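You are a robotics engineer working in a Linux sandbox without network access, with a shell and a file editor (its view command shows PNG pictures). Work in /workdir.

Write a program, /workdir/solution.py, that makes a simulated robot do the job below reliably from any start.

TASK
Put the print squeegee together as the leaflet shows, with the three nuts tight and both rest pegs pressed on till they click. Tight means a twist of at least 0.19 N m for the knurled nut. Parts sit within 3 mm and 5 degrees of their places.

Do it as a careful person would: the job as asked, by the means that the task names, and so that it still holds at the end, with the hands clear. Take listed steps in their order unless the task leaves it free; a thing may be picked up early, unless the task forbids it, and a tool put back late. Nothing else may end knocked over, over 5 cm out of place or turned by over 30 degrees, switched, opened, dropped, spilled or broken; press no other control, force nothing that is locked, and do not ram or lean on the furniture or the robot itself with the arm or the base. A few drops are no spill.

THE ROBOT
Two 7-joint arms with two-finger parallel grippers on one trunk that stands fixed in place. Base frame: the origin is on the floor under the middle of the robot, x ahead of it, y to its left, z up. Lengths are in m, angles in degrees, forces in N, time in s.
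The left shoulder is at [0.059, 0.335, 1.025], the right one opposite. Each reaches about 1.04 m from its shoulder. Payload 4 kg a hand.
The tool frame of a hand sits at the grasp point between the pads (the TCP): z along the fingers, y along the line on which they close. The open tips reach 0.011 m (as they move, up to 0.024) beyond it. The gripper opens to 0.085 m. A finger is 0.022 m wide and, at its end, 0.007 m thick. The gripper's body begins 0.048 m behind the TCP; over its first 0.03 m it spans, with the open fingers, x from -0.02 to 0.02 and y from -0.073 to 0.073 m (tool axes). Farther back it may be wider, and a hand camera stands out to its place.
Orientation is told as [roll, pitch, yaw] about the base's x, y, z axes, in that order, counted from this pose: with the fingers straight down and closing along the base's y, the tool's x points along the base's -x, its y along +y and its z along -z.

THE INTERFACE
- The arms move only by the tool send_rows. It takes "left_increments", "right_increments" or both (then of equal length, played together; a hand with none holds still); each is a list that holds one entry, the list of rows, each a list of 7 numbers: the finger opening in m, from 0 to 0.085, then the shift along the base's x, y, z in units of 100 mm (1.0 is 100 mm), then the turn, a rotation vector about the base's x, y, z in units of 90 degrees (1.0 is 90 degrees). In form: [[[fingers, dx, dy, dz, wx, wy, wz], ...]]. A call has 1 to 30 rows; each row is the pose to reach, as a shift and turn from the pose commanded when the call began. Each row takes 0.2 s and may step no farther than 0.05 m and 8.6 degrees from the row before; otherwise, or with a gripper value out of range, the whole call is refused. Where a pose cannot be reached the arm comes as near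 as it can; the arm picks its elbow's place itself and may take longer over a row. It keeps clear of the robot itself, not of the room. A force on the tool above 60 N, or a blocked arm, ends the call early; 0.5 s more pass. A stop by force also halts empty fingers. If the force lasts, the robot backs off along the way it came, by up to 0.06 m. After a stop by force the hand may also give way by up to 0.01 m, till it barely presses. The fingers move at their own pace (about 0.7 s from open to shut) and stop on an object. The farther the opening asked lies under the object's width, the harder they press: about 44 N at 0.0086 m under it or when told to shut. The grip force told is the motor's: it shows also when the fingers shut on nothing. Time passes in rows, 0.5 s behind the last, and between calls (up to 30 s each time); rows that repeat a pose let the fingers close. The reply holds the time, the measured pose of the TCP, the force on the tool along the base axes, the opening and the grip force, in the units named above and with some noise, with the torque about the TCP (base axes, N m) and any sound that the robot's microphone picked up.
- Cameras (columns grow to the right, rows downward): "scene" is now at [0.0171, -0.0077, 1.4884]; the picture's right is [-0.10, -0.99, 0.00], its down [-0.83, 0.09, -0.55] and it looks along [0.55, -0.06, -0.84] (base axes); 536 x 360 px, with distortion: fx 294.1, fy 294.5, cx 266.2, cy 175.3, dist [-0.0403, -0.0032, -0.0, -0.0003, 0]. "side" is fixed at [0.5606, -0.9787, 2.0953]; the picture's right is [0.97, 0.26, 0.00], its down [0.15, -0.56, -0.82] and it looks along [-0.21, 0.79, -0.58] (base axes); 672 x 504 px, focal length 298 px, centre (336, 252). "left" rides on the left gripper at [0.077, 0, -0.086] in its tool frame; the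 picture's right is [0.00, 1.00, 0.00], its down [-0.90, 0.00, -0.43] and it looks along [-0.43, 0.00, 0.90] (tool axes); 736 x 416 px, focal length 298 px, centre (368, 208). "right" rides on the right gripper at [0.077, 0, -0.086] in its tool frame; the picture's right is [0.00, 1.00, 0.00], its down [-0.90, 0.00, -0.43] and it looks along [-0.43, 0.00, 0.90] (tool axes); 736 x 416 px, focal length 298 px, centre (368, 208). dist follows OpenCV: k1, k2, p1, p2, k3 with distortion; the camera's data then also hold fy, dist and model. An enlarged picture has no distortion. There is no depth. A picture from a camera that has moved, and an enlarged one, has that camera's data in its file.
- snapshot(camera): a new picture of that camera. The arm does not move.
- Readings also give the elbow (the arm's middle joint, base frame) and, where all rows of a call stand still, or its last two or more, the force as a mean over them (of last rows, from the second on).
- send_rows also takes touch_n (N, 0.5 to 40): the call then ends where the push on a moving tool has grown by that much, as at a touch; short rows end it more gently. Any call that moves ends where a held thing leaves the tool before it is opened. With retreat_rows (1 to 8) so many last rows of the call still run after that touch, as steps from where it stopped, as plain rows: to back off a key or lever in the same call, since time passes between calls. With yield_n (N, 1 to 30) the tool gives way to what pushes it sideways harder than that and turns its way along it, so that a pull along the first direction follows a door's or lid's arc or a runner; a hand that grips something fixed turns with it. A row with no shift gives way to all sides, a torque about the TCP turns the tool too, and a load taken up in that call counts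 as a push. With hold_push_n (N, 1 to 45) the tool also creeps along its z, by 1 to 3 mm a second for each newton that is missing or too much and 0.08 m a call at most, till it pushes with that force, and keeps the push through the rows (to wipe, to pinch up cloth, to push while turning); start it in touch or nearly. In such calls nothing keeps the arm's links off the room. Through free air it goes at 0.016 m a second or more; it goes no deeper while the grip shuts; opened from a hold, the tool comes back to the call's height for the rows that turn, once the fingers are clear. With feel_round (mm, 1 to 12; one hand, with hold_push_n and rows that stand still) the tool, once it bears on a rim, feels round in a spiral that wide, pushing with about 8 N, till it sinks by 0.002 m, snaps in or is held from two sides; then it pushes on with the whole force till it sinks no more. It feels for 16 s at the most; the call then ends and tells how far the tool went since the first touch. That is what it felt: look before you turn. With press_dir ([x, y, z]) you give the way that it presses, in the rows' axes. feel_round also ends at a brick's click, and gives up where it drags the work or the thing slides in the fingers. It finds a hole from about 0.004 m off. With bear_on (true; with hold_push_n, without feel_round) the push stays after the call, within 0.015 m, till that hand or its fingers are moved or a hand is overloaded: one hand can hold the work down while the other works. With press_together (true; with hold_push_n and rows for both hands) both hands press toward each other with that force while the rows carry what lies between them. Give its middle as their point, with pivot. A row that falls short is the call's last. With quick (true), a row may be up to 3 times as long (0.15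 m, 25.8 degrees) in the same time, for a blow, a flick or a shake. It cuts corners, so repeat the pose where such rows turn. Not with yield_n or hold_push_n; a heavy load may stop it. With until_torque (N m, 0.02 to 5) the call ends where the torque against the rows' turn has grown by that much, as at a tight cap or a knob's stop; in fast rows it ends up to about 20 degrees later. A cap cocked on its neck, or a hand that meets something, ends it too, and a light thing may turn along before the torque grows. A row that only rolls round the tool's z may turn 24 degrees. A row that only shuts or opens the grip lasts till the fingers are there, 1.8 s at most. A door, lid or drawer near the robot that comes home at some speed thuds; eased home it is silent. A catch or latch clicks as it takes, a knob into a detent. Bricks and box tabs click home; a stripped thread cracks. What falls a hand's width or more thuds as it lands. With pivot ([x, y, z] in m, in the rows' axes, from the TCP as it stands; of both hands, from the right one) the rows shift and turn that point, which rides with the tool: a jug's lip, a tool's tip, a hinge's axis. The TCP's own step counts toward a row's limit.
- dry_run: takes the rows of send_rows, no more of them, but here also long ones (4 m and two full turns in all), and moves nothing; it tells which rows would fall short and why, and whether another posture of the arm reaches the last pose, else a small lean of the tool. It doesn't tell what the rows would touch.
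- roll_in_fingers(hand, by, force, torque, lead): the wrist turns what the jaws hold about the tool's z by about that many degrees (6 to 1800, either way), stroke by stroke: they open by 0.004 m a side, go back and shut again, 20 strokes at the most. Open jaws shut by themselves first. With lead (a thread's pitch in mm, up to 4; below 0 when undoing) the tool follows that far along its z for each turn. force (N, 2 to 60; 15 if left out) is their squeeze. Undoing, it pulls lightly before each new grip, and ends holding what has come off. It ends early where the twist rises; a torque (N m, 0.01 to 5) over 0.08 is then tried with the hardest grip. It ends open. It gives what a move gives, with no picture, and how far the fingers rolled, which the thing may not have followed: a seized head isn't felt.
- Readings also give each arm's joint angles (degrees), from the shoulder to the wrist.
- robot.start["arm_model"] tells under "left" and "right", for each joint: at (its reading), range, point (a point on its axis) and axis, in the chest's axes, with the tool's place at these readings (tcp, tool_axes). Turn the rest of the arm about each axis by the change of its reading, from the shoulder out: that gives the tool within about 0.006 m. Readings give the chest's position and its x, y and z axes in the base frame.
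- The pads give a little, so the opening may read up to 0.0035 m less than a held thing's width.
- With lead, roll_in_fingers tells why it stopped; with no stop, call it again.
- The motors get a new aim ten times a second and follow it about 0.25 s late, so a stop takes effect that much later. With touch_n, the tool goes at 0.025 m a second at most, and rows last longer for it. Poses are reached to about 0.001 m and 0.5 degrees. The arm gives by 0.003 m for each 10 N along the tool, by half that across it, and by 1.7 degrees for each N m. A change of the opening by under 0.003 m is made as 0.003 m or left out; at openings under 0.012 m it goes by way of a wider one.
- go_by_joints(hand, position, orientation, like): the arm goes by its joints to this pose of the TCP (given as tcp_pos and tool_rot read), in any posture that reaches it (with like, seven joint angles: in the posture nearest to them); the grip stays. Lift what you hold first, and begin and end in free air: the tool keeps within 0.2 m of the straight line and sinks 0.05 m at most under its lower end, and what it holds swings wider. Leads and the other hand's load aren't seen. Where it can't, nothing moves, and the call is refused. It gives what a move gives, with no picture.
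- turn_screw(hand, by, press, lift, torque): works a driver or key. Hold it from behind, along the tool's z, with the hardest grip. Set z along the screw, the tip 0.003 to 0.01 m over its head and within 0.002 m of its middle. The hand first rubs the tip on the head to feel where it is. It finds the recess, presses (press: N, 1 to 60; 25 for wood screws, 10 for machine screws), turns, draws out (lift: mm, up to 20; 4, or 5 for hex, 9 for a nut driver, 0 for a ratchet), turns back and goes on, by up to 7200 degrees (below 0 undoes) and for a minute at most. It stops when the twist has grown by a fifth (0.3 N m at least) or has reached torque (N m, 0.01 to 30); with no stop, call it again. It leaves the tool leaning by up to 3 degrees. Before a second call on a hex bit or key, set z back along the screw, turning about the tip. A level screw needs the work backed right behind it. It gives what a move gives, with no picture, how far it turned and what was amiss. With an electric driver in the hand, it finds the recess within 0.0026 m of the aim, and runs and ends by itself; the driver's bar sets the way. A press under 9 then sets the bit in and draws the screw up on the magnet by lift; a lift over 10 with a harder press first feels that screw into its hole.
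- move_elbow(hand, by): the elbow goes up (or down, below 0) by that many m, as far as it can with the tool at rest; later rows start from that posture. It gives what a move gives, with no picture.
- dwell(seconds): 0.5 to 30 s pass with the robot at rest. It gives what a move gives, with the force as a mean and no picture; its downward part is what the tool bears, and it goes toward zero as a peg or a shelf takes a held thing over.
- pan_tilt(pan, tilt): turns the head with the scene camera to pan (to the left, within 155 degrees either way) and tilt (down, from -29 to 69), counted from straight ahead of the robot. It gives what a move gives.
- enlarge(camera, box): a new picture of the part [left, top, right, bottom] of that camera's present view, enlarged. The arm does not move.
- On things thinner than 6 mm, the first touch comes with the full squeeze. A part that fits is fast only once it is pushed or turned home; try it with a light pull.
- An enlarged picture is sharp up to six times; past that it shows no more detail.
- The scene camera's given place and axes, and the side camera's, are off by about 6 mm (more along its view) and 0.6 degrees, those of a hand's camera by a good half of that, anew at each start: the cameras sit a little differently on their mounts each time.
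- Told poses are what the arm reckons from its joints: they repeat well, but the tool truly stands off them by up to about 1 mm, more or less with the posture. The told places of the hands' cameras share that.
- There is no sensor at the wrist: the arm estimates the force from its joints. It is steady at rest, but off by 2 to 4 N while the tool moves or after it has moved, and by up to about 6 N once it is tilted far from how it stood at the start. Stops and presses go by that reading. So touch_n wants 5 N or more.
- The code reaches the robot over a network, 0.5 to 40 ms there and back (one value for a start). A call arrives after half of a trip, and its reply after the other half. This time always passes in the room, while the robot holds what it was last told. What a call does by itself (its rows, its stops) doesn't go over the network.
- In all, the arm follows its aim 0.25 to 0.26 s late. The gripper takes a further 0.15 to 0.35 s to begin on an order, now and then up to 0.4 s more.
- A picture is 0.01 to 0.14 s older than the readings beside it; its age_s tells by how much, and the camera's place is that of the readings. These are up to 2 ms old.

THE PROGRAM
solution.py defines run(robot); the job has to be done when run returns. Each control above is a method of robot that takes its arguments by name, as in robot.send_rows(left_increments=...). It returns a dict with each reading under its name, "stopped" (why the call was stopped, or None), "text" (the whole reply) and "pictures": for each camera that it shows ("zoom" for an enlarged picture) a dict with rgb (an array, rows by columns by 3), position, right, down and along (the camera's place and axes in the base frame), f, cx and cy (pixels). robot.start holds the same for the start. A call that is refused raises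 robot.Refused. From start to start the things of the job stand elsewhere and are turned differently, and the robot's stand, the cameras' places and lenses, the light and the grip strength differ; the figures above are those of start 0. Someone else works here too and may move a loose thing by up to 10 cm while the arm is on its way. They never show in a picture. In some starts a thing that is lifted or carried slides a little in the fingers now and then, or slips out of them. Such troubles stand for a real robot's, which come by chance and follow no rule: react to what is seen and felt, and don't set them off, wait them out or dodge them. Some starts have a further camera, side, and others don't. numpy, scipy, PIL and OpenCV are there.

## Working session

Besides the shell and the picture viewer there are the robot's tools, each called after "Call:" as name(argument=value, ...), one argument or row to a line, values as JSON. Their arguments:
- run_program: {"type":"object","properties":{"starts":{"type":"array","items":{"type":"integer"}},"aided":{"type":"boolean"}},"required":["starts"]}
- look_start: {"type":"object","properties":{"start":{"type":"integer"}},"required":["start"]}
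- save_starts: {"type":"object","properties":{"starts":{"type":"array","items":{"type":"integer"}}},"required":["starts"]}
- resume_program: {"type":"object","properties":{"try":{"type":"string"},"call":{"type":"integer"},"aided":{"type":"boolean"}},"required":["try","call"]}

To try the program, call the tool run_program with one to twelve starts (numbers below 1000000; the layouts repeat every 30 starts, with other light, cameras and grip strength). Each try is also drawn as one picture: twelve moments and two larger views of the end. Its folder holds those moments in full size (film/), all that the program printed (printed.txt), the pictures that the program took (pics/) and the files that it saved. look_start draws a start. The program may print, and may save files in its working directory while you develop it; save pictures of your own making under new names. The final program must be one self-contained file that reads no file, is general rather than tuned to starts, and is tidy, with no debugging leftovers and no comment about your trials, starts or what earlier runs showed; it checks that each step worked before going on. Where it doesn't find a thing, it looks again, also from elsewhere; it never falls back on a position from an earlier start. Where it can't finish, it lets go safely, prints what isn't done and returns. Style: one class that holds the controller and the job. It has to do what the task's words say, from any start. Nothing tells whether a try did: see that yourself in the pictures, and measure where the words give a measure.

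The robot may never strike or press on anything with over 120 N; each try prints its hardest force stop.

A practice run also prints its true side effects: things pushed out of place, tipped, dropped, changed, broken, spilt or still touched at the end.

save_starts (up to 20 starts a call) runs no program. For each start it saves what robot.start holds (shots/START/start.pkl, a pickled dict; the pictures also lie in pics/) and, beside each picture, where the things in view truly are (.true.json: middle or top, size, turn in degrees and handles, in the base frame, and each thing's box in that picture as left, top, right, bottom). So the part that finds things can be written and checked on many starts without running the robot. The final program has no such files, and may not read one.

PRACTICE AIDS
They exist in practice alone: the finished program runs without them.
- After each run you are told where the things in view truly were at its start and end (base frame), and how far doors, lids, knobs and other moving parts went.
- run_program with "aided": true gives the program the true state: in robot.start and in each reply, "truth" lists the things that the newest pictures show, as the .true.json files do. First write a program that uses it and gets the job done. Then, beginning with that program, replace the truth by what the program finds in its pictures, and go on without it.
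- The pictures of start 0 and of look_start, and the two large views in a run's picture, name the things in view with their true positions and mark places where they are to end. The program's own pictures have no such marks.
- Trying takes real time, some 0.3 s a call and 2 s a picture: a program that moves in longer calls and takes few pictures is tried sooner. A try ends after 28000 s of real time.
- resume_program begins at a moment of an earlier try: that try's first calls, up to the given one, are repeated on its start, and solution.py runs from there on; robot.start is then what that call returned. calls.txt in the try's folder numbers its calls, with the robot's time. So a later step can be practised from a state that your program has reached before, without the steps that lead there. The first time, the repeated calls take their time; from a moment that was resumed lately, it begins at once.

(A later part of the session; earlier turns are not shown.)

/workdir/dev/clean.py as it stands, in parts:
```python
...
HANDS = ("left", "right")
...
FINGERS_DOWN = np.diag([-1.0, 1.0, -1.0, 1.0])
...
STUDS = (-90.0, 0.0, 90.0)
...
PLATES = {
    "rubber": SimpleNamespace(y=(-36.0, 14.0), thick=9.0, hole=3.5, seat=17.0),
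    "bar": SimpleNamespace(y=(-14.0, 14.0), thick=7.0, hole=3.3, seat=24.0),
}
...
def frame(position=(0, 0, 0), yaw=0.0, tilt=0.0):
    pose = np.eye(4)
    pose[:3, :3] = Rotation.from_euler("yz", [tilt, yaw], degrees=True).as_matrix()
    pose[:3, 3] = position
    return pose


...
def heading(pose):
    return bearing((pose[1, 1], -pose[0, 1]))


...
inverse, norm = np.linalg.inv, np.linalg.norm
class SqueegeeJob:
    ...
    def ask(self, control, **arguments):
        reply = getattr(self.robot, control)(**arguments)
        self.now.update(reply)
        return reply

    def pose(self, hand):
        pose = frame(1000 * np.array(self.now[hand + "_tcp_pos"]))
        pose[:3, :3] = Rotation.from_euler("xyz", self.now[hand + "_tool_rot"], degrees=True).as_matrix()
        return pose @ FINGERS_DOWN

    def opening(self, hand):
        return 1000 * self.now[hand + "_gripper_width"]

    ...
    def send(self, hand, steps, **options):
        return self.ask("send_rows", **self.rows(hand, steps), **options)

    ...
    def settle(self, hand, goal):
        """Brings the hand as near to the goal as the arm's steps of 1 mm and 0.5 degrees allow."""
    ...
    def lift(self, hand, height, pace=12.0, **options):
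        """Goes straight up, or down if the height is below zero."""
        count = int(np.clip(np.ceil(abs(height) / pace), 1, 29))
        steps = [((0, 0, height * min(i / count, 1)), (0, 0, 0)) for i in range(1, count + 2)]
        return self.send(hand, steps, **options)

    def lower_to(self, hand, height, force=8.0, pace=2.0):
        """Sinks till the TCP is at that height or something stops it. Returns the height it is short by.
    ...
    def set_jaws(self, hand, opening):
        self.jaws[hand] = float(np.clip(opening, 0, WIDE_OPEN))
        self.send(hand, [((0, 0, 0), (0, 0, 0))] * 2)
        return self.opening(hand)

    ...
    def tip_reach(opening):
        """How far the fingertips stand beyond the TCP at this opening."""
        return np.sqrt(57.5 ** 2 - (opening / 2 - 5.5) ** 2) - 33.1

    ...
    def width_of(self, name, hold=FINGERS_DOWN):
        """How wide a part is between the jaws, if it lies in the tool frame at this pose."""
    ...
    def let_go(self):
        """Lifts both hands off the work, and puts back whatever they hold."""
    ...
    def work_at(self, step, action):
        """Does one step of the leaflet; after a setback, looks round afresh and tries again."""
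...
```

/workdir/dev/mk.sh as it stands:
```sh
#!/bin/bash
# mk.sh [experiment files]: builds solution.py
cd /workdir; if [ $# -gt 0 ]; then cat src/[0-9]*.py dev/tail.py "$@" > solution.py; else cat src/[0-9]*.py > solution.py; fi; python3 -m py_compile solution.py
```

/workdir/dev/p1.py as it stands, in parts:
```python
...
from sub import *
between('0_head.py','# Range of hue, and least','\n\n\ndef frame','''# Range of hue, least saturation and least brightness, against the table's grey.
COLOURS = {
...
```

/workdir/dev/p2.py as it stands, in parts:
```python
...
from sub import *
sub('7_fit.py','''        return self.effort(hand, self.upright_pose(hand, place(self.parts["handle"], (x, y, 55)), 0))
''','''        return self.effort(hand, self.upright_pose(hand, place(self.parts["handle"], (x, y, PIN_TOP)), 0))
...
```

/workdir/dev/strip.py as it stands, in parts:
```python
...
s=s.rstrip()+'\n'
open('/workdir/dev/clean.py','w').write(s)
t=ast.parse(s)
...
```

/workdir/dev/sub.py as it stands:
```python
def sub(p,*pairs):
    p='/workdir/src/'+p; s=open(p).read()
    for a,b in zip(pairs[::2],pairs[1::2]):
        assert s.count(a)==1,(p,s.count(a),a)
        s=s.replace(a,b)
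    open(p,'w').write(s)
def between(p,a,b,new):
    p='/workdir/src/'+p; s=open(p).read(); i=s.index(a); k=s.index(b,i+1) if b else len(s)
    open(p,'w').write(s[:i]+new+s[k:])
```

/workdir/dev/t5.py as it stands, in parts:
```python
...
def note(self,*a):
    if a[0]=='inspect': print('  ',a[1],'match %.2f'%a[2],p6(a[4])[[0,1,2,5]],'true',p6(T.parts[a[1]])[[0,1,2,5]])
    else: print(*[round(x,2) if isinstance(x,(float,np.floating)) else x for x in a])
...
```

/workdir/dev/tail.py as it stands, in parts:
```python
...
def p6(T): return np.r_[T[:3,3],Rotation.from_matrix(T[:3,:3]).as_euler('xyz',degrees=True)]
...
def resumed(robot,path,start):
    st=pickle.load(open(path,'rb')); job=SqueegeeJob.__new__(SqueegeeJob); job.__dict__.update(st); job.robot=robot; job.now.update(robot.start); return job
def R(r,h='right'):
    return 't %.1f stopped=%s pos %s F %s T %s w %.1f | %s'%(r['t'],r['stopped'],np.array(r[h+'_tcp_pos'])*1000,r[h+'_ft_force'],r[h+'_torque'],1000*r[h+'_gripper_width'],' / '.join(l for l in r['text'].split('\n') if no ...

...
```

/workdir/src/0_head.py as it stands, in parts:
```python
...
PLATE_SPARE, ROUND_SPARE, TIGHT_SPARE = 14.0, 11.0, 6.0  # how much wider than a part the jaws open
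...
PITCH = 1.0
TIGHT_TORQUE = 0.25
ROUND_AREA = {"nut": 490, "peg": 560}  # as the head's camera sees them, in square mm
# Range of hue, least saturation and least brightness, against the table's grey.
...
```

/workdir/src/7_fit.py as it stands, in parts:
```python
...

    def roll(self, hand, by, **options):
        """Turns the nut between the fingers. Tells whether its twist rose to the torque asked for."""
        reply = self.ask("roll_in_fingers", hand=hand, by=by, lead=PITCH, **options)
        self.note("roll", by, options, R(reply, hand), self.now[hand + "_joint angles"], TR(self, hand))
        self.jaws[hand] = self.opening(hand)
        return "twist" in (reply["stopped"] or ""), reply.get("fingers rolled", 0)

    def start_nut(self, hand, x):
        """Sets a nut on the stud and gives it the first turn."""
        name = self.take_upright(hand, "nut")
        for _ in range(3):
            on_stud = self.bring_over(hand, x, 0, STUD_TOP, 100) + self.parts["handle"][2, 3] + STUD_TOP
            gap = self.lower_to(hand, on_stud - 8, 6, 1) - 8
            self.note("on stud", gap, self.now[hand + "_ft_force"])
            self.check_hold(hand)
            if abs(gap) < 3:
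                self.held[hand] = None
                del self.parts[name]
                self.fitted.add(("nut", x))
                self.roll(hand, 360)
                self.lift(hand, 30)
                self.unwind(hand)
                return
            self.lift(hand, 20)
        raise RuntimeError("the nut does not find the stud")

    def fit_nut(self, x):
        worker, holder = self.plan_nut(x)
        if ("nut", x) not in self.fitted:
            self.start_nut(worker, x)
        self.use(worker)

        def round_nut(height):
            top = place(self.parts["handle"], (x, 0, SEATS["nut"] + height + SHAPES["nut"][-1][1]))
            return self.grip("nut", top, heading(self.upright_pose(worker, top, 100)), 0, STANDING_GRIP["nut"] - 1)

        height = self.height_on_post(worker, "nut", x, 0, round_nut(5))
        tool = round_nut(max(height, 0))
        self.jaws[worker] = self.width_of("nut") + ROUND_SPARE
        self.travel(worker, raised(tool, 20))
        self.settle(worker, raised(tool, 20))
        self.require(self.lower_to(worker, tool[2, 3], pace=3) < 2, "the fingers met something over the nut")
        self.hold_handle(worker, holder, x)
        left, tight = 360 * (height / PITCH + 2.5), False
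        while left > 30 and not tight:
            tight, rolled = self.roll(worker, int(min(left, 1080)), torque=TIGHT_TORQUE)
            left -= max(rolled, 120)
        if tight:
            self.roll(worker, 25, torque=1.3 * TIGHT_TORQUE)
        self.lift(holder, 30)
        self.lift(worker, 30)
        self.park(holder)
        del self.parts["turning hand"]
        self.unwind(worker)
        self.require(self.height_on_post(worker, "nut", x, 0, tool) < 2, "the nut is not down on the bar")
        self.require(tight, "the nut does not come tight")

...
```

```bash
cd /workdir && grep " roll " runs/034_start67/out.txt | sed 's/pos \[[^]]*\]//; s/  */ /g' | cut -c1-420 | head -6; echo; cat runs/034*/out.txt | grep " roll 25 " | sed 's/.*stopped=//; s/ pos.*//' | sort | uniq -c; cat runs/034*/out.txt | grep -o "heard[^|/]*" | cut -c1-40 | sort | uniq -c | sort -rn | head
```

```text
 313.7 roll 360 {} t 313.7 stopped=None F [4.2, 1.3, -0.2] T [-0.09, 0.53, -0.08] w 37.1 | fingers rolled: 360.0 / strokes: 3 [20.8, 54.3, -32.7, 77.5, 31.4, 56.9, 90.0] 
 408.4 roll 1080 {'torque': 0.25} t 408.4 stopped=None F [3.4, 0.3, 0.3] T [0.04, 0.47, -0.04] w 37.1 | fingers rolled: 980.0 / strokes: 6 [15.0, 60.3, -48.7, 76.1, 47.1, 64.8, 160.9] 
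 473.6 roll 1080 {'torque': 0.25} t 473.6 stopped=the twist at the wrist rose to the torque asked for F [3.2, 1.6, 0.7] T [0.0, 0.49, 0.03] w 37.1 | fingers rolled: 605.0 / strokes: 6 [31.9, 51.1, -11.9, 76.7, 12.4, 54.2, 23.4] 
 486.9 roll 25 {'torque': 0.325} t 486.9 stopped=None F [1.7, 0.3, -0.3] T [-0.04, 0.28, -0.05] w 36.4 | fingers rolled: 25.0 / strokes: 2 [28.6, 51.9, -18.6, 76.5, 19.1, 55.3, 45.7] 
 562.4 roll 360 {} t 562.4 stopped=None F [0.2, 1.5, 1.0] T [-0.18, 0.16, 0.14] w 37.1 | fingers rolled: 360.0 / strokes: 3 [26.7, 48.0, 3.2, 81.9, -3.4, 50.4, -37.2] 
 656.2 roll 1080 {'torque': 0.25} t 656.2 stopped=None F [0.3, 0.1, -0.7] T [0.06, -0.03, 0.16] w 37.1 | fingers rolled: 1030.0 / strokes: 6 [46.3, 52.5, 38.5, 83.5, -35.7, 56.2, -143.7] 

     14 None
     10 the twist at the wrist rose to the torque asked for
     61 heard', 'snap')]
```

```bash
cd /workdir && grep STEP runs/034_start67/out.txt; grep -n "roll_in" runs/034_start67/calls.txt | head -4; t=$(grep "STEP \['nut', -90" runs/034_start67/out.txt | awk '{print $1}'); grep -B1 -A1 " $t" runs/034_start67/calls.txt | cut -c1-120; cat > dev/e13.py <<'E'
def run(robot):
    job=resumed(robot,'/workdir/runs/034_start67/step2.pkl',0)
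    old=SqueegeeJob.roll
    def yaw(self,hand):
        T=self.ask('snapshot',camera=hand).get('truth',[]); p=self.pose(hand)[:3,3]/1000
        n=min((t for t in T if t['name']=='knurled nut'),key=lambda t:norm(np.array(t['centre'])-p)); h=[t for t in T if t['name']=='squeegee handle']
        return n['yaw'],n['centre'][2],h[0]['yaw'] if h else None
    def roll(self,hand,by,**o):
        if 'torque' not in o: return old(self,hand,by,**o)
        if by>100:
            r=old(self,hand,by,torque=0.12 if not self.done-set(PLATES) else o['torque']); print('roll',by,r,yaw(self,hand)); return r
        for by,t in ([(180,0.12),(180,0.19),(180,0.19),(180,0.25),(180,0.25),(25,0.325),(180,0.19),(180,0.25),(180,0.325),(180,0.4)] if not self.done-set(PLATES) else [(25,0.325),(90,0.19),(90,0.25)]):
            r=old(self,hand,by,torque=t); print('  ',by,t,r,yaw(self,hand),self.now.get('heard'))
        return r
    SqueegeeJob.roll=roll
    for x in STUDS:
        job.work_at(('nut',x),partial(job.fit_part,('nut',x)))
    job.let_go()
E
dev/mk.sh dev/e13.py
```

```text
 137.3 STEP rubber
 168.8 STEP bar
 230.0 STEP ['nut', -90.0]
 502.9 STEP ['nut', 0.0]
 748.0 STEP ['nut', 90.0]
1010.3 STEP ['peg', -45.0]
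1105.0 STEP ['peg', 45.0]
177:177 313.7 s roll_in_fingers
194:194 408.4 s roll_in_fingers
195:195 473.6 s roll_in_fingers
196:196 486.9 s roll_in_fingers
136 228.9 s send_rows
137 230.0 s dwell
138 230.0 s enlarge
139 234.3 s send_rows
```

Call:
resume_program(
  try="034_start67",
  call=138,
  aided=true,
)

```text
start 67: the program ran to its end; ended at 1171 s after 245 calls; force stops 0; side effects: none; picture: runs/035_start67/film.png
truly, at the start (base frame, m): squeegee handle middle [0.577, -0.082, 0.757], turned -56.0 degrees; squeegee rubber middle [0.507, -0.161, 0.756], turned -45.0 degrees; clamp bar middle [0.676, 0.019, 0.755], turned -54.0 degrees; knurled nut middle [0.734, -0.162, 0.747], turned 36.0 degrees; knurled nut middle [0.792, -0.155, 0.747], turned -38.0 degrees; knurled nut middle [0.688, -0.275, 0.747], turned 121.0 degrees; rest peg middle [0.421, 0.075, 0.749], turned -162.0 degrees; rest peg middle [0.484, 0.118, 0.749], turned -16.0 degrees; batten rest middle [0.507, -0.161, 0.746], turned -45.0 degrees; batten rest middle [0.676, 0.019, 0.746], turned -54.0 degrees; leaflet middle [0.863, 0.094, 0.873], turned -40.0 degrees; motor plug middle [0.689, -0.423, 0.746], turned 45.0 degrees; motor plug middle [0.733, -0.379, 0.746], turned 45.0 degrees; motor plug middle [0.777, -0.335, 0.746], turned 45.0 degrees; motor plug middle [0.737, -0.426, 0.746], turned 45.0 degrees; motor plug middle [0.78, -0.383, 0.746], turned 45.0 degrees
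truly, at the end (base frame, m): squeegee handle middle [0.58, -0.083, 0.757], turned -57.0 degrees; squeegee rubber middle [0.554, -0.1, 0.752], turned -57.0 degrees; clamp bar middle [0.563, -0.094, 0.76], turned -57.0 degrees; knurled nut middle [0.513, -0.019, 0.771], turned 52.0 degrees; knurled nut middle [0.612, -0.169, 0.771], turned -101.0 degrees; knurled nut middle [0.563, -0.094, 0.771], turned 75.0 degrees; rest peg middle [0.421, 0.075, 0.749], turned -162.0 degrees; rest peg middle [0.484, 0.118, 0.749], turned -16.0 degrees; wired breadboard middle [0.71, 0.619, 0.91], turned -33.0 degrees; wire reel middle [0.657, 0.757, 0.914], turned -45.0 degrees; motor plug middle [0.689, -0.423, 0.746], turned 45.0 degrees; motor plug middle [0.737, -0.426, 0.746], turned 45.0 degrees; motor plug middle [0.733, -0.379, 0.746], turned 45.0 degrees; batten rest middle [0.506, -0.162, 0.746], turned -45.0 degrees; wire reel middle [0.838, 0.536, 0.914], turned -45.0 degrees; motor plug middle [0.78, -0.383, 0.746], turned 45.0 degrees
roll 1080 (False, 980.0) (-38.0, 0.773, -56.0)
roll 1080 (True, 604.0) (70.0, 0.771, -56.0)
   180 0.12 (True, 1.0) (67.0, 0.771, -56.0) None
   180 0.19 (True, 2.0) (64.0, 0.771, -56.0) None
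   180 0.19 (True, 2.0) (58.0, 0.771, -56.0) None
   180 0.25 (True, 2.0) (54.0, 0.771, -56.0) None
   180 0.25 (True, 2.0) (53.0, 0.771, -56.0) None
   25 0.325 (False, 25.0) (52.0, 0.771, -56.0) None
   180 0.19 (True, 2.0) (52.0, 0.771, -56.0) None
   180 0.25 (False, 2.0) (52.0, 0.771, -56.0) None
   180 0.325 (False, 0.0) (52.0, 0.771, -56.0) None
   180 0.4 (False, 0.0) (52.0, 0.771, -56.0) None
roll 1080 (False, 1030.0) (-69.0, 0.772, -57.0)
roll 1080 (True, 561.0) (78.0, 0.771, -57.0)
   25 0.325 (True, 1.0) (76.0, 0.771, -57.0) None
   90 0.19 (True, 1.0) (76.0, 0.771, -57.0) None
   90 0.25 (True, 1.0) (75.0, 0.771, -57.0) None
roll 1080 (False, 1030.0) (119.0, 0.772, -57.0)
roll 1080 (True, 563.0) (-100.0, 0.771, -57.0)
   25 0.325 (True, 1.0) (-100.0, 0.771, -57.0) None
   90 0.19 (True, 1.0) (-100.0, 0.771, -57.0) None
   90 0.25 (True, 29.0) (-101.0, 0.771, -57.0) None
```

```bash
cd /workdir && cat > dev/gauge.py <<'E'
def nut_yaw(self,hand):
    T=self.ask('snapshot',camera=hand).get('truth',[]); p=self.pose(hand)[:3,3]/1000
    n=min((t for t in T if t['name']=='knurled nut'),key=lambda t:norm(np.array(t['centre'])-p)); h=[t for t in T if t['name']=='squeegee handle']
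    return n['yaw']-(h[0]['yaw'] if h else 0)
def gauge(self,hand,n,step=1.0):
    def turn(a): return self.send(hand,[((0,0,0),(0,0,-a))]*5)[hand+'_torque'][2]
    base=[turn(1.0) for _ in range(4)]; y0=nut_yaw(self,hand)
    self.set_jaws(hand,0); h0=heading(self.pose(hand)); out=[]
    for i in range(n):
        t=turn(step); out.append('%.0f:%.2f/%d'%((h0-heading(self.pose(hand))+180)%360-180,t-np.mean(base[1:]),(y0-nut_yaw(self,hand)+180)%360-180))
    print('  gauge',hand,'base',base,'grip',self.now[hand+'_finger_force'],'y0',y0,' '.join(out),self.now.get('heard'))
    self.set_jaws(hand,37)
E
cat > dev/e13.py <<'E'
def run(robot):
    job=resumed(robot,'/workdir/runs/034_start67/step2.pkl',0)
    old=SqueegeeJob.roll
    def roll(self,hand,by,**o):
        if 'torque' not in o: return old(self,hand,by,**o)
        first=not self.done-set(PLATES)
        if first:
            if by>100:
                r=old(self,hand,by,torque=0.06); print('roll',by,r,self.now['stopped'],nut_yaw(self,hand)); return r
            gauge(self,hand,30,1.5); return True,0
        r=old(self,hand,by,**o); print('roll',by,r,nut_yaw(self,hand))
        if by==25: gauge(self,hand,12)
        return r
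    SqueegeeJob.roll=roll
    for x in STUDS:
        job.work_at(('nut',x),partial(job.fit_part,('nut',x)))
    job.let_go()
E
dev/mk.sh dev/gauge.py dev/e13.py
```

```text
(no output)
```

Call:
resume_program(
  try="034_start67",
  call=138,
  aided=true,
)

```text
start 67: the program ran to its end; ended at 1200 s after 381 calls; force stops 0; side effects: none; picture: runs/036_start67/film.png
truly, at the start (base frame, m): squeegee handle middle [0.577, -0.082, 0.757], turned -56.0 degrees; squeegee rubber middle [0.507, -0.161, 0.756], turned -45.0 degrees; clamp bar middle [0.676, 0.019, 0.755], turned -54.0 degrees; knurled nut middle [0.734, -0.162, 0.747], turned 36.0 degrees; knurled nut middle [0.792, -0.155, 0.747], turned -38.0 degrees; knurled nut middle [0.688, -0.275, 0.747], turned 121.0 degrees; rest peg middle [0.421, 0.075, 0.749], turned -162.0 degrees; rest peg middle [0.484, 0.118, 0.749], turned -16.0 degrees; batten rest middle [0.507, -0.161, 0.746], turned -45.0 degrees; batten rest middle [0.676, 0.019, 0.746], turned -54.0 degrees; leaflet middle [0.863, 0.094, 0.873], turned -40.0 degrees; motor plug middle [0.689, -0.423, 0.746], turned 45.0 degrees; motor plug middle [0.733, -0.379, 0.746], turned 45.0 degrees; motor plug middle [0.777, -0.335, 0.746], turned 45.0 degrees; motor plug middle [0.737, -0.426, 0.746], turned 45.0 degrees; motor plug middle [0.78, -0.383, 0.746], turned 45.0 degrees
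truly, at the end (base frame, m): squeegee handle middle [0.579, -0.082, 0.757], turned -57.0 degrees; squeegee rubber middle [0.552, -0.099, 0.752], turned -57.0 degrees; clamp bar middle [0.562, -0.094, 0.76], turned -57.0 degrees; knurled nut middle [0.511, -0.019, 0.771], turned 66.0 degrees; knurled nut middle [0.611, -0.169, 0.771], turned -89.0 degrees; knurled nut middle [0.561, -0.094, 0.771], turned 167.0 degrees; rest peg middle [0.421, 0.075, 0.749], turned -162.0 degrees; rest peg middle [0.484, 0.118, 0.749], turned -16.0 degrees; wired breadboard middle [0.71, 0.619, 0.91], turned -33.0 degrees; wire reel middle [0.657, 0.757, 0.914], turned -45.0 degrees; motor plug middle [0.689, -0.423, 0.746], turned 45.0 degrees; motor plug middle [0.737, -0.426, 0.746], turned 45.0 degrees; motor plug middle [0.733, -0.379, 0.746], turned 45.0 degrees; batten rest middle [0.506, -0.162, 0.746], turned -45.0 degrees; wire reel middle [0.838, 0.536, 0.914], turned -45.0 degrees; motor plug middle [0.78, -0.383, 0.746], turned 45.0 degrees
roll 1080 (False, 980.0) None 22.0
roll 1080 (True, 579.0) None 151.0
  gauge left base [-0.03, -0.1, -0.13, -0.1] grip 31.1 y0 151.0 2:0.04/2 3:0.12/3 5:0.09/5 6:0.06/6 7:0.13/8 9:0.08/9 10:0.03/11 12:0.06/12 13:0.13/14 15:0.02/15 16:0.08/17 18:0.17/18 19:0.23/20 21:0.29/21 22:0.32/23 24:0.25/24 25:0.27/26 27:0.21/27 28:0.16/27 30:0.27/28 31:0.22/28 33:0.14/28 34:0.21/28 36:0.27/29 38:0.21/29 39:0.26/29 40:0.18/29 42:0.17/29 43:0.13/29 45:0.10/29 None
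Setback: the nut 2 slipped out of the fingers
roll 1080 (False, 1030.0) 77.0
roll 1080 (True, 561.0) 226.0
roll 25 (True, 1.0) 225.0
  gauge right base [0.04, 0.09, 0.11, 0.15] grip 31.0 y0 225.0 1:0.27/0 2:0.22/0 3:0.23/1 4:0.21/1 5:0.09/1 6:-0.05/1 7:-0.02/1 8:-0.02/1 9:-0.03/2 10:-0.03/2 11:0.08/2 12:-0.03/2 None
roll 1080 (False, 1030.0) 183.0
roll 1080 (True, 563.0) -29.0
roll 25 (True, 1.0) -30.0
  gauge right base [0.1, 0.16, 0.24, 0.15] grip 30.8 y0 -30.0 1:0.06/1 2:0.03/1 3:0.10/1 4:0.04/1 5:-0.03/1 6:0.07/1 7:0.09/1 8:0.08/1 9:0.07/1 10:0.04/1 11:0.13/2 12:0.14/2 None
```

```bash
cd /workdir && for d in runs/03[34]*; do echo -n "$(basename $d) "; grep "gripped nut" $d/out.txt | awk '{printf "%s ", $NF}'; grep " roll 25 " $d/out.txt | sed 's/.*stopped=\(...\).*rolled: \([0-9]*\).*/\1:\2/' | tr '\n' ' '; echo; done; cat runs/0[0-3]*/out.txt 2>/dev/null | grep -i -c "crack"; cat runs/0[0-3]*/out.txt 2>/dev/null| grep -o "roll [0-9]* {'torque': [0-9.]*" | sed 's/.*: //' | sort | uniq -c
```

```text
033_start32 39.6 40.0 40.2 40.0 40.0 the:1 Non:25 the:1 
033_start35 41.4 41.6 42.0 41.6 42.0 42.0 the:6 the:1 the:1 
033_start38 33.1 32.5 32.8 32.7 32.8 32.4 33.3 Non:25 Non:25 Non:25 
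033_start46 29.5 29.6 29.8 29.8 the:0 Non:25 Non:25 
033_start47 44.9 45.2 44.9 44.4 44.2 the:1 the:1 the:1 
033_start49 38.3 38.8 39.2 38.3 38.9 the:1 the:1 the:1 
034_start16 25.8 26.0 25.4 Non:25 Non:25 Non:25 
034_start19 43.7 43.7 43.1 43.5 44.2 the:1 the:1 Non:25 
034_start60 40.0 39.2 39.4 40.1 40.0 the:1 the:1 the:1 
034_start61 27.1 26.9 27.2 26.8 26.8 26.9 26.6 27.1 26.6 26.9 26.4 Non:25 Non:25 Non:25 
034_start63 37.8 37.7 37.8 38.2 37.5 the:1 the:1 the:1 
034_start64 20.7 20.7 20.5 20.6 Non:25 Non:25 Non:25 
034_start66 26.8 27.0 26.6 26.3 27.1 27.2 Non:25 Non:25 Non:25 
034_start67 31.1 30.9 31.0 31.0 31.1 Non:25 the:1 the:1 
0
      2 0.06
      3 0.12
      5 0.19
    188 0.25
     91 0.325
      1 0.4
```

```bash
cd /workdir && grep " roll " runs/034_start64/out.txt | sed 's/pos \[[^]]*\]//; s/F \[[^]]*\]//; s/  */ /g; s/t [0-9.]* stopped//; s/the twist at the wrist rose to the torque asked for/ROSE/' | cut -c1-130 | head -4;  t=$(grep "STEP \['nut', -90" runs/034_start64/out.txt | awk '{print $1}'); grep -A1 " $t" runs/034_start64/calls.txt | cut -c1-120; cat > dev/e13.py <<'E'
def run(robot):
    job=resumed(robot,'/workdir/runs/034_start64/step2.pkl',0)
    old=SqueegeeJob.roll
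    def one(self,hand,by,**o):
        r=old(self,hand,by,**o); print(by,*o.values(),(self.now['stopped'] or '-')[-22:],r[1],'->',nut_yaw(self,hand)%360,end=' | '); return r
    def roll(self,hand,by,**o):
        if 'torque' not in o: return old(self,hand,by,**o)
        first=not self.done-set(PLATES)
        if by>100:
            return one(self,hand,by,torque=0.06) if first else one(self,hand,by,**o)
        if first:
            for f in (4,4,8,8,12,12,16,16,60,60): one(self,hand,20,force=f)
        for k in range(5): r=one(self,hand,25,torque=0.325)
        for k in range(3): r=one(self,hand,90,torque=0.325,force=60)
        for k in range(2): r=one(self,hand,25,torque=0.19)
        print()
        return r
    SqueegeeJob.roll=roll
    for x in STUDS:
        job.work_at(('nut',x),partial(job.fit_part,('nut',x)))
    job.let_go()
E
dev/mk.sh dev/gauge.py dev/e13.py
```

```text
 338.8 roll 360 {} =None T [-0.02, -0.02, -0.03] w 37.6 | fingers rolled: 360.0 / strokes: 3 [25.9, 67.9, -7.1, 36.9, 6.8, 75.5, 8
 429.1 roll 1080 {'torque': 0.25} =None T [0.29, 0.0, 0.1] w 37.6 | fingers rolled: 970.0 / strokes: 6 [21.6, 69.2, -24.3, 37.3, 2
 504.1 roll 1080 {'torque': 0.25} =ROSE T [0.14, 0.03, 0.0] w 37.1 | fingers rolled: 629.0 / strokes: 7 [29.3, 67.6, 5.4, 37.6, -5
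 510.4 roll 25 {'torque': 0.325} =None T [0.15, -0.05, -0.03] w 38.1 | fingers rolled: 25.0 / strokes: 1 [28.2, 68.0, 1.3, 36.6, -
157 256.8 s dwell
158 256.8 s enlarge
159 264.7 s send_rows
```

Call:
resume_program(
  try="034_start64",
  call=158,
  aided=true,
)

```text
start 64: the program ran to its end; ended at 1560 s after 317 calls; force stops 0; side effects: none; picture: runs/037_start64/film.png
truly, at the start (base frame, m): squeegee handle middle [0.667, 0.006, 0.757], turned 134.0 degrees; squeegee rubber middle [0.613, -0.069, 0.756], turned -40.0 degrees; clamp bar middle [0.77, 0.093, 0.755], turned -48.0 degrees; knurled nut middle [0.617, -0.186, 0.747], turned -50.0 degrees; knurled nut middle [0.758, -0.17, 0.747], turned 14.0 degrees; knurled nut middle [0.505, -0.063, 0.747], turned 12.0 degrees; rest peg middle [0.557, 0.23, 0.749], turned -173.0 degrees; rest peg middle [0.722, 0.05, 0.749], turned -156.0 degrees; batten rest middle [0.613, -0.069, 0.746], turned -40.0 degrees; motor plug middle [0.795, -0.317, 0.746], turned 45.0 degrees; motor plug middle [0.839, -0.273, 0.746], turned 45.0 degrees
truly, at the end (base frame, m): squeegee handle middle [0.596, 0.056, 0.757], turned 133.0 degrees; squeegee rubber middle [0.619, 0.079, 0.752], turned 133.0 degrees; clamp bar middle [0.611, 0.071, 0.76], turned -47.0 degrees; knurled nut middle [0.611, 0.071, 0.771], turned -113.0 degrees; knurled nut middle [0.55, 0.136, 0.771], turned -5.0 degrees; knurled nut middle [0.673, 0.005, 0.771], turned -26.0 degrees; rest peg middle [0.557, 0.23, 0.749], turned -173.0 degrees; rest peg middle [0.468, 0.049, 0.752], turned 59.0 degrees
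Setback: the nut 3 is not where it was seen
1080 0.06 - 970.0 -> 111.0 | 1080 0.06 - 588.0 -> 227.0 | 20 4 - 20.0 -> 208.0 | 20 4 - 20.0 -> 202.0 | 20 8 - 20.0 -> 202.0 | 20 8 - 20.0 -> 202.0 | 20 12 - 20.0 -> 202.0 | 20 12 - 20.0 -> 201.0 | 20 16 - 20.0 -> 201.0 | 20 16 - 20.0 -> 201.0 | 20 60 - 7.0 -> 201.0 | 20 60 - 20.0 -> 201.0 | 25 0.325 - 15.0 -> 200.0 | 25 0.325 - 0.0 -> 200.0 | 25 0.325 - 0.0 -> 200.0 | 25 0.325 - 0.0 -> 200.0 | 25 0.325 - 0.0 -> 200.0 | 90 0.325 60 - 0.0 -> 200.0 | 90 0.325 60 - 0.0 -> 200.0 | 90 0.325 60 - 0.0 -> 200.0 | 25 0.19 - 0.0 -> 200.0 | 25 0.19 - 0.0 -> 200.0 | 
1080 0.25 - 1000.0 -> 356.0 | 1080 0.25 - 660.0 -> 119.0 | 750 0.25 - 321.0 -> 116.0 | 25 0.325 - 25.0 -> 115.0 | 25 0.325 - 25.0 -> 115.0 | 25 0.325 - 25.0 -> 115.0 | 25 0.325 - 25.0 -> 115.0 | 25 0.325 - 25.0 -> 115.0 | 90 0.325 60 - 90.0 -> 114.0 | 90 0.325 60 - 90.0 -> 114.0 | 90 0.325 60 - 90.0 -> 113.0 | 25 0.19 - 0.0 -> 113.0 | 25 0.19 - 25.0 -> 113.0 | 
1080 0.25 - 970.0 -> 142.0 | 1080 0.25 - 630.0 -> 226.0 | 25 0.325 - 25.0 -> 225.0 | 25 0.325 - 25.0 -> 225.0 | 25 0.325 - 25.0 -> 225.0 | 25 0.325 - 25.0 -> 225.0 | 25 0.325 - 25.0 -> 224.0 | 90 0.325 60 - 90.0 -> 223.0 | 90 0.325 60 - 90.0 -> 223.0 | 90 0.325 60 - 90.0 -> 222.0 | 25 0.19 - 25.0 -> 222.0 | 25 0.19 - 25.0 -> 222.0 |
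```

```bash
cd /workdir && grep -n "roll_in" runs/034_start64/calls.txt | head -4; grep "aim\|hold at" runs/034_start64/out.txt | sed -n 3,4p | cut -c1-200; awk '$1>330 && $1<345' runs/034_start64/joints.txt | head -2; cat > dev/e14.py <<'E'
def run(robot):
    job=resumed(robot,'/workdir/runs/034_start64/step2.pkl',0)
    hand=max(HANDS,key=job.opening); job.jaws[hand]=37.; print(hand,job.now[hand+'_joint angles'],p6(job.pose(hand)@FINGERS_DOWN))
    home=job.pose(hand)
    def spin(a,per,**o):
        n=int(abs(a)/per); r=job.send(hand,[((0,0,0),(0,0,-a*(i+1)/n)) for i in range(n)],**o); return r
    def back():
        job.set_jaws(hand,37); job.settle(hand,frame(home[:3,3],8)@frame(-home[:3,3])@home); spin(8,4)
    print('y',nut_yaw(job,hand))
    for shut in (0,1):
        for thr in ((0.04,0.08,0.12,0.16) if not shut else (0.15,0.2,0.25,0.3,0.35)):
            res=[]
            for per in (2,6):
                back()
                if shut: job.set_jaws(hand,0)
                r=spin(36,per,until_torque=thr); res.append(('STOP' if r['stopped'] else 'free',round((heading(home)-heading(job.pose(hand))+180)%360-180),r[hand+'_torque'][2]))
            print(shut,thr,res,nut_yaw(job,hand) if shut else '')
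    back(); job.set_jaws(hand,0); spin(72,24); print('fast',nut_yaw(job,hand))
    for tilt in (1,2,3):
        back(); job.set_jaws(hand,0); T=job.pose(hand); piv=T[:3,2]*(job.tip_reach(24)-5)
        r=job.send(hand,[((0,0,0),T[:3,0]*tilt)]*3,pivot=(piv/1000).tolist()); w=job.opening(hand); tq=r[hand+'_torque']; f=r[hand+'_finger_force']
        n=5; r=job.send(hand,[((0,0,0),(0,0,-4*(i+1))) for i in range(n)],pivot=(piv/1000).tolist())
        print('pry',tilt,w,f,tq,r[hand+'_torque'],r[hand+'_ft_force'],nut_yaw(job,hand))
    back(); job.lift(hand,14); job.set_jaws(hand,12); g=job.lower_to(hand,home[2,3],6); print('top at',g)
    for k in range(2):
        job.send(hand,[((0,0,0),(0,0,0))]*8,hold_push_n=45); r=spin(30,5,hold_push_n=45); print('top',r[hand+'_ft_force'],r[hand+'_torque'],r['stopped'],nut_yaw(job,hand))
    job.lift(hand,30)
E
dev/mk.sh dev/gauge.py dev/e14.py
```

```text
194:194 338.8 s roll_in_fingers
210:210 429.1 s roll_in_fingers
211:211 504.1 s roll_in_fingers
212:212 510.4 s roll_in_fingers
 311.1 aim [ 0.45  0.43  0.08  0.04 -0.14 -0.1 ] hold [ 0.1  -0.65 26.51] [701.38  84.88 104.45] [36.9, 68.8, 34.1, 37.8, -32.3, 79.3, -76.5]
 363.2 hold at -1.78 222.09 [ 459.91   77.14 -124.64]
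338.8 l 26 68 -7 37 7 76 90 | 672 6 796 0 0 60 | 701 84 -76 | -37 -59 48 | 0  
340.1 l 26 66 -7 35 7 79 90 | 671 6 826 0 0 60 | 704 87 -76 | -36 -56 44 | 4  
```

Call:
resume_program(
  try="034_start64",
  call=213,
  aided=true,
)

```text
start 64: the program ran to its end; ended at 699 s after 141 calls; force stops 0; side effects: none; picture: runs/038_start64/film.png
truly, at the start (base frame, m): squeegee handle middle [0.667, 0.006, 0.757], turned 134.0 degrees; squeegee rubber middle [0.613, -0.069, 0.756], turned -40.0 degrees; clamp bar middle [0.77, 0.093, 0.755], turned -48.0 degrees; knurled nut middle [0.617, -0.186, 0.747], turned -50.0 degrees; knurled nut middle [0.758, -0.17, 0.747], turned 14.0 degrees; knurled nut middle [0.505, -0.063, 0.747], turned 12.0 degrees; rest peg middle [0.557, 0.23, 0.749], turned -173.0 degrees; rest peg middle [0.722, 0.05, 0.749], turned -156.0 degrees; batten rest middle [0.613, -0.069, 0.746], turned -40.0 degrees; motor plug middle [0.795, -0.317, 0.746], turned 45.0 degrees; motor plug middle [0.839, -0.273, 0.746], turned 45.0 degrees
truly, at the end (base frame, m): squeegee handle middle [0.6, 0.058, 0.757], turned 132.0 degrees; squeegee rubber middle [0.624, 0.079, 0.752], turned 132.0 degrees; clamp bar middle [0.616, 0.072, 0.76], turned -48.0 degrees; knurled nut middle [0.676, 0.004, 0.771], turned -34.0 degrees; rest peg middle [0.557, 0.23, 0.749], turned -173.0 degrees; rest peg middle [0.468, 0.049, 0.752], turned 59.0 degrees; batten rest middle [0.612, -0.069, 0.746], turned -39.0 degrees; batten rest middle [0.77, 0.093, 0.746], turned -48.0 degrees; leaflet middle [0.906, 0.171, 0.873], turned -45.0 degrees
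left [28.2, 68.0, 1.3, 36.6, -1.1, 75.9, -9.1] [671.6   6.3 793.4  -0.2  -0.4 161.7]
y -159.0
0 0.04 [('free', 36, 0.06), ('STOP', 8, -0.04)] 
0 0.08 [('free', 36, -0.01), ('STOP', 17, 0.07)] 
0 0.12 [('free', 36, 0.09), ('free', 36, 0.05)] 
0 0.16 [('free', 36, 0.1), ('free', 36, 0.09)] 
1 0.15 [('STOP', 1, 0.0), ('STOP', 2, -0.14)] -159.0
1 0.2 [('STOP', 1, 0.04), ('STOP', 2, -0.05)] -159.0
1 0.25 [('STOP', 2, 0.07), ('free', 36, 0.34)] -161.0
1 0.3 [('STOP', 27, 0.09), ('STOP', 26, 0.07)] -162.0
1 0.35 [('free', 36, 0.26), ('free', 36, 0.22)] -164.0
fast -165.0
pry 1 24.299999999999997 20.7 [-0.01, -0.03, 0.16] [0.05, -0.12, 0.19] [-1.3, 0.5, 0.2] -164.0
pry 2 24.299999999999997 21.1 [-0.05, 0.05, -0.04] [0.0, -0.09, 0.1] [-0.9, 0.7, 0.3] -165.0
pry 3 24.299999999999997 21.1 [-0.07, -0.08, 0.18] [0.03, 0.04, 0.21] [-0.1, 0.1, -0.1] -165.0
top at 10.200000000000045
top [-7.5, 2.4, 44.7] [0.03, 0.38, 0.36] None -166.0
top [-0.9, 0.9, 2.5] [0.24, 0.35, 0.03] stopped in row 6 (left hand): the arm was blocked; the commanded pose is now the measured one -166.0
```

```bash
cd /workdir && grep " roll " runs/037_start64/out.txt | sed 's/pos \[[^]]*\]//; s/F \[[^]]*\]//; s/T \[[^]]*\]//; s/  */ /g; s/t [0-9.]* stopped//; s/the twist at the wrist rose to the torque asked for/ROSE/; s/\[(.*//' | cut -c1-200 | sed -n '3,5p;12,15p;24,28p;35,36p'; cat runs/0[0-3]*/out.txt 2>/dev/null | grep "gripped nut" | awk '{print int($NF)}' | sort -n | uniq | tr '\n' ' '
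```

```text
 496.9 roll 1080 {'torque': 0.06} =ROSE w 37.6 | fingers rolled: 588.0 / strokes: 6 [27.7, 67.0, 1.5, 38.2, -2.3, 74.4, -11.5] 
 508.1 roll 20 {'force': 4} =None w 37.6 | fingers rolled: 20.0 / strokes: 1 [26.9, 67.3, -1.6, 37.6, 0.8, 74.9, 6.0] 
 533.2 roll 20 {'force': 4} =None w 36.8 | fingers rolled: 20.0 / strokes: 4 [26.6, 67.2, -3.6, 37.9, 3.2, 74.7, 17.9] 
 634.8 roll 20 {'force': 60} =it turns too hard, or the strokes slip, at about 0.20 N m w 38.1 | fingers rolled: 7.0 / strokes: 2 [21.8, 67.3, -20.3, 40.0, 19.6, 73.2, 111.2] 
 647.2 roll 20 {'force': 60} =None w 38.1 | fingers rolled: 20.0 / strokes: 1 [21.0, 67.7, -23.4, 40.1, 22.6, 73.5, 128.9] 
 666.3 roll 25 {'torque': 0.325} =it turns too hard, or the strokes slip, at about 0.27 N m w 38.1 | fingers rolled: 15.0 / strokes: 2 [20.5, 67.9, -26.1, 39.3, 25.3, 74.7, 145.2] 
 668.9 roll 25 {'torque': 0.325} =the jaws are shut, and hold nothing w 0.0 | fingers rolled: 0.0 / strokes: 0 [20.5, 67.9, -26.1, 39.4, 25.3, 74.6, 145.1] 
 780.6 roll 360 {} =None w 38.1 | fingers rolled: 360.0 / strokes: 3 [40.1, 65.1, 13.2, 43.4, -12.7, 72.6, -60.8] 
 872.8 roll 1080 {'torque': 0.25} =None w 38.1 | fingers rolled: 1000.0 / strokes: 6 [44.6, 65.9, 27.0, 44.6, -25.4, 73.4, -154.9] 
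 951.1 roll 1080 {'torque': 0.25} =None w 37.6 | fingers rolled: 660.0 / strokes: 7 [39.3, 64.1, 8.6, 45.9, -7.4, 69.6, -64.2] 
1018.9 roll 750 {'torque': 0.25} =ROSE w 36.8 | fingers rolled: 321.0 / strokes: 9 [37.5, 64.3, 3.8, 45.0, -3.0, 70.1, -44.1] 
1024.9 roll 25 {'torque': 0.325} =None w 37.6 | fingers rolled: 25.0 / strokes: 1 [39.1, 64.4, 8.6, 45.1, -7.6, 70.4, -67.1] 
1114.4 roll 90 {'torque': 0.325, 'force': 60} =None w 38.1 | fingers rolled: 90.0 / strokes: 2 [44.0, 64.7, 23.6, 46.5, -21.8, 71.1, -144.9] 
1133.3 roll 25 {'torque': 0.19} =ROSE w 37.6 | fingers rolled: 0.0 / strokes: 2 [41.2, 64.1, 15.1, 46.1, -13.9, 70.2, -103.4] 
20 21 23 24 25 26 27 28 29 30 31 32 33 35 36 37 38 39 40 41 42 43 44 45 
```

```bash
cd /workdir && grep " roll " runs/037_start64/out.txt | sed 's/F \[.*w / w /; s/  */ /g; s/t [0-9.]* stopped//; s/ | .*//' | cut -c1-170 | sed -n '3,4p;11,16p'; grep -l "too hard" runs/*/out.txt; grep -h "too hard" runs/035*/out.txt | cut -c1-200;  cat runs/0[0-3]*/out.txt 2>/dev/null | grep " roll " | grep -o "stopped=[a-zA-Z ,]*" | sed 's/ pos.*//' | sort | uniq -c
```

```text
 496.9 roll 1080 {'torque': 0.06} =the twist at the wrist rose to the torque asked for pos [673.2 6.7 796.9] w 37.6
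 508.1 roll 20 {'force': 4} =None pos [673. 6.7 797.3] w 37.6
 621.6 roll 20 {'force': 16} =None pos [673.4 6.7 799. ] w 38.1
 634.8 roll 20 {'force': 60} =it turns too hard, or the strokes slip, at about 0.20 N m pos [674.1 6.2 799.5] w 38.1
 647.2 roll 20 {'force': 60} =None pos [673.9 6.3 799.8] w 38.1
 666.3 roll 25 {'torque': 0.325} =it turns too hard, or the strokes slip, at about 0.27 N m pos [674.7 6.2 804.3] w 38.1
 668.9 roll 25 {'torque': 0.325} =the jaws are shut, and hold nothing pos [674.5 6.2 804.4] w 0.0
 671.0 roll 25 {'torque': 0.325} =the jaws are shut, and hold nothing pos [674.5 6.2 804.4] w 0.0
runs/037_start64/out.txt
    266 stopped=None
      2 stopped=it turns too hard, or the strokes slip, at about 
      2 stopped=the grip shut on nothing
     13 stopped=the jaws are shut, and hold nothing
    155 stopped=the twist at the wrist rose to the torque asked for
```

```bash
cd /workdir && cat > dev/p5.py <<'E'
import sys; sys.path.insert(0,'/workdir/dev')
from sub import *
sub('0_head.py','TIGHT_TORQUE = 0.25\n','TIGHT_TORQUE, FIRM_TORQUE = 0.24, 0.36  # N m: the least that counts as tight, and the most that is applied\n')
between('7_fit.py','    def roll(','    def start_nut','''    def roll(self, hand, by, **options):
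        """Turns the nut between the fingers. Returns how far they rolled, or None if they were stopped."""
        reply = self.ask("roll_in_fingers", hand=hand, by=by, lead=PITCH, **options)
        self.note("roll", by, options, R(reply, hand), self.now[hand + "_joint angles"])
        self.jaws[hand] = self.opening(hand)
        return None if reply["stopped"] else reply.get("fingers rolled", 0)

    def run_down(self, hand, height):
        """Turns a nut that is this far above the bar till it gets hard to turn."""
        left = 360 * (height / PITCH + 2.5)
        while left > 30:
            rolled = self.roll(hand, int(min(left, 1080)), torque=TIGHT_TORQUE)
            if rolled is None:
                break
            left -= max(rolled, 120)

    def wring(self, hand, tool, torque):
        """One slow stroke with the hardest grip on a seated nut. Tells whether the twist rose to that torque."""
        self.settle(hand, tool)
        self.set_jaws(hand, 0)
        stopped = self.send(hand, [((0, 0, 0), (0, 0, -2.5 * i)) for i in range(1, 25)], until_torque=torque)["stopped"]
        self.note("wring", torque, stopped, self.opening(hand), heading(tool) - heading(self.pose(hand)), self.now[hand + "_torque"], self.now.get("heard"), TR(self, hand))
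        self.set_jaws(hand, self.width_of("nut") + ROUND_SPARE)
        return "torque" in (stopped or "")

    def tighten(self, hand, tool):
        """Brings a seated nut to the tight torque, and on toward the firm one as far as the pads hold."""
        if not any(self.wring(hand, tool, TIGHT_TORQUE) for _ in range(5)):
            return False
        for _ in range(4):
            if self.wring(hand, tool, FIRM_TORQUE):
                break
        return True

''')
between('7_fit.py','        left, tight = 360','        self.lift(holder, 30)','''        self.run_down(worker, height)
        tight = self.tighten(worker, round_nut(0))
''')
E
python3 dev/p5.py; cat > dev/e13.py <<'E'
def TR(job,h): return nut_yaw(job,h)%360
def run(robot):
    d=os.environ.get('X','')
    job=resumed(robot,PATH,0)
    old=SqueegeeJob.run_down
    def rd(self,hand,h):
        old(self,hand,h); self.note('wring0',nut_yaw(self,hand)%360)
    SqueegeeJob.run_down=rd
    for x in STUDS:
        job.work_at(('nut',x),partial(job.fit_part,('nut',x)))
    job.let_go()
import os
E
echo "PATH='/workdir/runs/034_start64/step2.pkl'" > dev/path.py; dev/mk.sh dev/gauge.py dev/e13.py dev/path.py;  t=$(grep "STEP \['nut', -90" runs/033_start47/out.txt | awk '{print $1}'); grep -A1 " $t" runs/033_start47/calls.txt | cut -c1-120
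```

```text
131 207.8 s dwell
132 207.8 s enlarge
133 212.9 s send_rows
```

Call:
resume_program(
  try="034_start64",
  call=158,
  aided=true,
)

```text
start 64: the program ran to its end; ended at 1138 s after 251 calls; force stops 0; side effects: none; picture: runs/039_start64/film.png
truly, at the start (base frame, m): squeegee handle middle [0.667, 0.006, 0.757], turned 134.0 degrees; squeegee rubber middle [0.613, -0.069, 0.756], turned -40.0 degrees; clamp bar middle [0.77, 0.093, 0.755], turned -48.0 degrees; knurled nut middle [0.617, -0.186, 0.747], turned -50.0 degrees; knurled nut middle [0.758, -0.17, 0.747], turned 14.0 degrees; knurled nut middle [0.505, -0.063, 0.747], turned 12.0 degrees; rest peg middle [0.557, 0.23, 0.749], turned -173.0 degrees; rest peg middle [0.722, 0.05, 0.749], turned -156.0 degrees; batten rest middle [0.613, -0.069, 0.746], turned -40.0 degrees; motor plug middle [0.795, -0.317, 0.746], turned 45.0 degrees; motor plug middle [0.839, -0.273, 0.746], turned 45.0 degrees
truly, at the end (base frame, m): squeegee handle middle [0.592, 0.058, 0.757], turned 133.0 degrees; squeegee rubber middle [0.615, 0.08, 0.752], turned 133.0 degrees; clamp bar middle [0.607, 0.073, 0.76], turned -47.0 degrees; knurled nut middle [0.607, 0.072, 0.771], turned -146.0 degrees; knurled nut middle [0.546, 0.138, 0.771], turned 4.0 degrees; knurled nut middle [0.668, 0.007, 0.771], turned -31.0 degrees; rest peg middle [0.557, 0.23, 0.749], turned -173.0 degrees; rest peg middle [0.468, 0.049, 0.752], turned 59.0 degrees
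Setback: the nut 3 is not where it was seen
```

```bash
cd /workdir && grep "wring" runs/039*/out.txt | sed 's/  */ /g' | cut -c1-220; echo "PATH='/workdir/runs/033_start47/step2.pkl'" > dev/path.py; dev/mk.sh dev/gauge.py dev/e13.py dev/path.py
```

```text
 516.8 wring0 200.0
 527.5 wring 0.24 stopped in row 7 (left hand): the torque grew by the amount asked; the commanded pose is now the measured one 24.3 12.9 [-0.03, 0.04, 0.09] None 200.0
 539.9 wring 0.36 None 24.8 59.4 [0.13, 0.14, 0.12] None 199.0
 555.2 wring 0.36 None 24.8 59.6 [0.17, -0.19, 0.12] None 197.0
 566.5 wring 0.36 None 24.8 59.7 [0.08, -0.09, 0.22] None 196.0
 581.1 wring 0.36 None 24.8 60.0 [0.22, -0.03, 0.1] None 195.0
 823.0 wring0 81.0
 833.3 wring 0.24 stopped in row 7 (right hand): the torque grew by the amount asked; the commanded pose is now the measured one 24.3 13.2 [0.31, -0.4, -0.18] None 81.0
 839.2 wring 0.36 stopped in row 7 (right hand): the torque grew by the amount asked; the commanded pose is now the measured one 24.3 13.7 [0.32, -0.47, -0.12] None 81.0
1092.5 wring0 233.0
1099.9 wring 0.24 stopped in row 5 (left hand): the torque grew by the amount asked; the commanded pose is now the measured one 24.3 11.4 [0.15, -0.23, 0.06] None 232.0
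1111.7 wring 0.36 None 24.8 -300.4 [0.29, -0.24, 0.14] None 231.0
1121.0 wring 0.36 stopped in row 8 (left hand): the torque grew by the amount asked; the commanded pose is now the measured one 24.3 15.9 [0.0, -0.11, 0.02] None 231.0
```

```bash
cd /workdir && cat > dev/p6.py <<'E'
import sys; sys.path.insert(0,'/workdir/dev')
from sub import *
sub('7_fit.py','''        for _ in range(4):
            if self.wring(hand, tool, FIRM_TORQUE):
                break
        return True
''','''        for _ in range(3):
            self.wring(hand, tool, FIRM_TORQUE)
        return True
''')
E
python3 dev/p6.py; cat >> dev/path.py <<'E'
_t=SqueegeeJob.tighten
def tighten(self,hand,tool):
    r=_t(self,hand,tool)
    if len(self.done)>2:
        for k in range(5): self.wring(hand,tool,2.0)
    return r
SqueegeeJob.tighten=tighten
E
dev/mk.sh dev/gauge.py dev/e13.py dev/path.py
```

```text
(no output)
```

Call:
resume_program(
  try="033_start47",
  call=132,
  aided=true,
)

```text
start 47: the program ran to its end; ended at 1147 s after 315 calls; force stops 0; side effects: none; picture: runs/040_start47/film.png
truly, at the start (base frame, m): squeegee handle middle [0.629, -0.017, 0.757], turned -42.0 degrees; squeegee rubber middle [0.562, -0.138, 0.756], turned -48.0 degrees; clamp bar middle [0.707, 0.059, 0.755], turned -30.0 degrees; knurled nut middle [0.741, -0.181, 0.747], turned -97.0 degrees; knurled nut middle [0.711, -0.228, 0.747], turned 134.0 degrees; knurled nut middle [0.813, -0.131, 0.747], turned 36.0 degrees; rest peg middle [0.359, -0.031, 0.749], turned 169.0 degrees; rest peg middle [0.423, -0.038, 0.749], turned 177.0 degrees; batten rest middle [0.562, -0.138, 0.746], turned -48.0 degrees; motor plug middle [0.724, -0.388, 0.746], turned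 45.0 degrees; motor plug middle [0.768, -0.344, 0.746], turned 45.0 degrees; motor plug middle [0.772, -0.391, 0.746], turned 45.0 degrees; motor plug middle [0.812, -0.3, 0.746], turned 45.0 degrees; motor plug middle [0.816, -0.348, 0.746], turned 45.0 degrees
truly, at the end (base frame, m): squeegee handle middle [0.632, -0.018, 0.757], turned -45.0 degrees; squeegee rubber middle [0.61, -0.041, 0.752], turned -45.0 degrees; clamp bar middle [0.617, -0.034, 0.76], turned -45.0 degrees; knurled nut middle [0.553, 0.03, 0.771], turned -108.0 degrees; knurled nut middle [0.617, -0.033, 0.771], turned 72.0 degrees; knurled nut middle [0.682, -0.097, 0.771], turned -62.0 degrees; rest peg middle [0.359, -0.031, 0.749], turned 169.0 degrees; rest peg middle [0.423, -0.038, 0.749], turned 177.0 degrees; wired breadboard middle [0.746, 0.654, 0.91], turned -33.0 degrees; motor plug middle [0.724, -0.388, 0.746], turned 45.0 degrees; wire reel middle [0.693, 0.792, 0.914], turned -45.0 degrees; motor plug middle [0.772, -0.391, 0.746], turned 45.0 degrees; motor plug middle [0.768, -0.344, 0.746], turned 45.0 degrees
```

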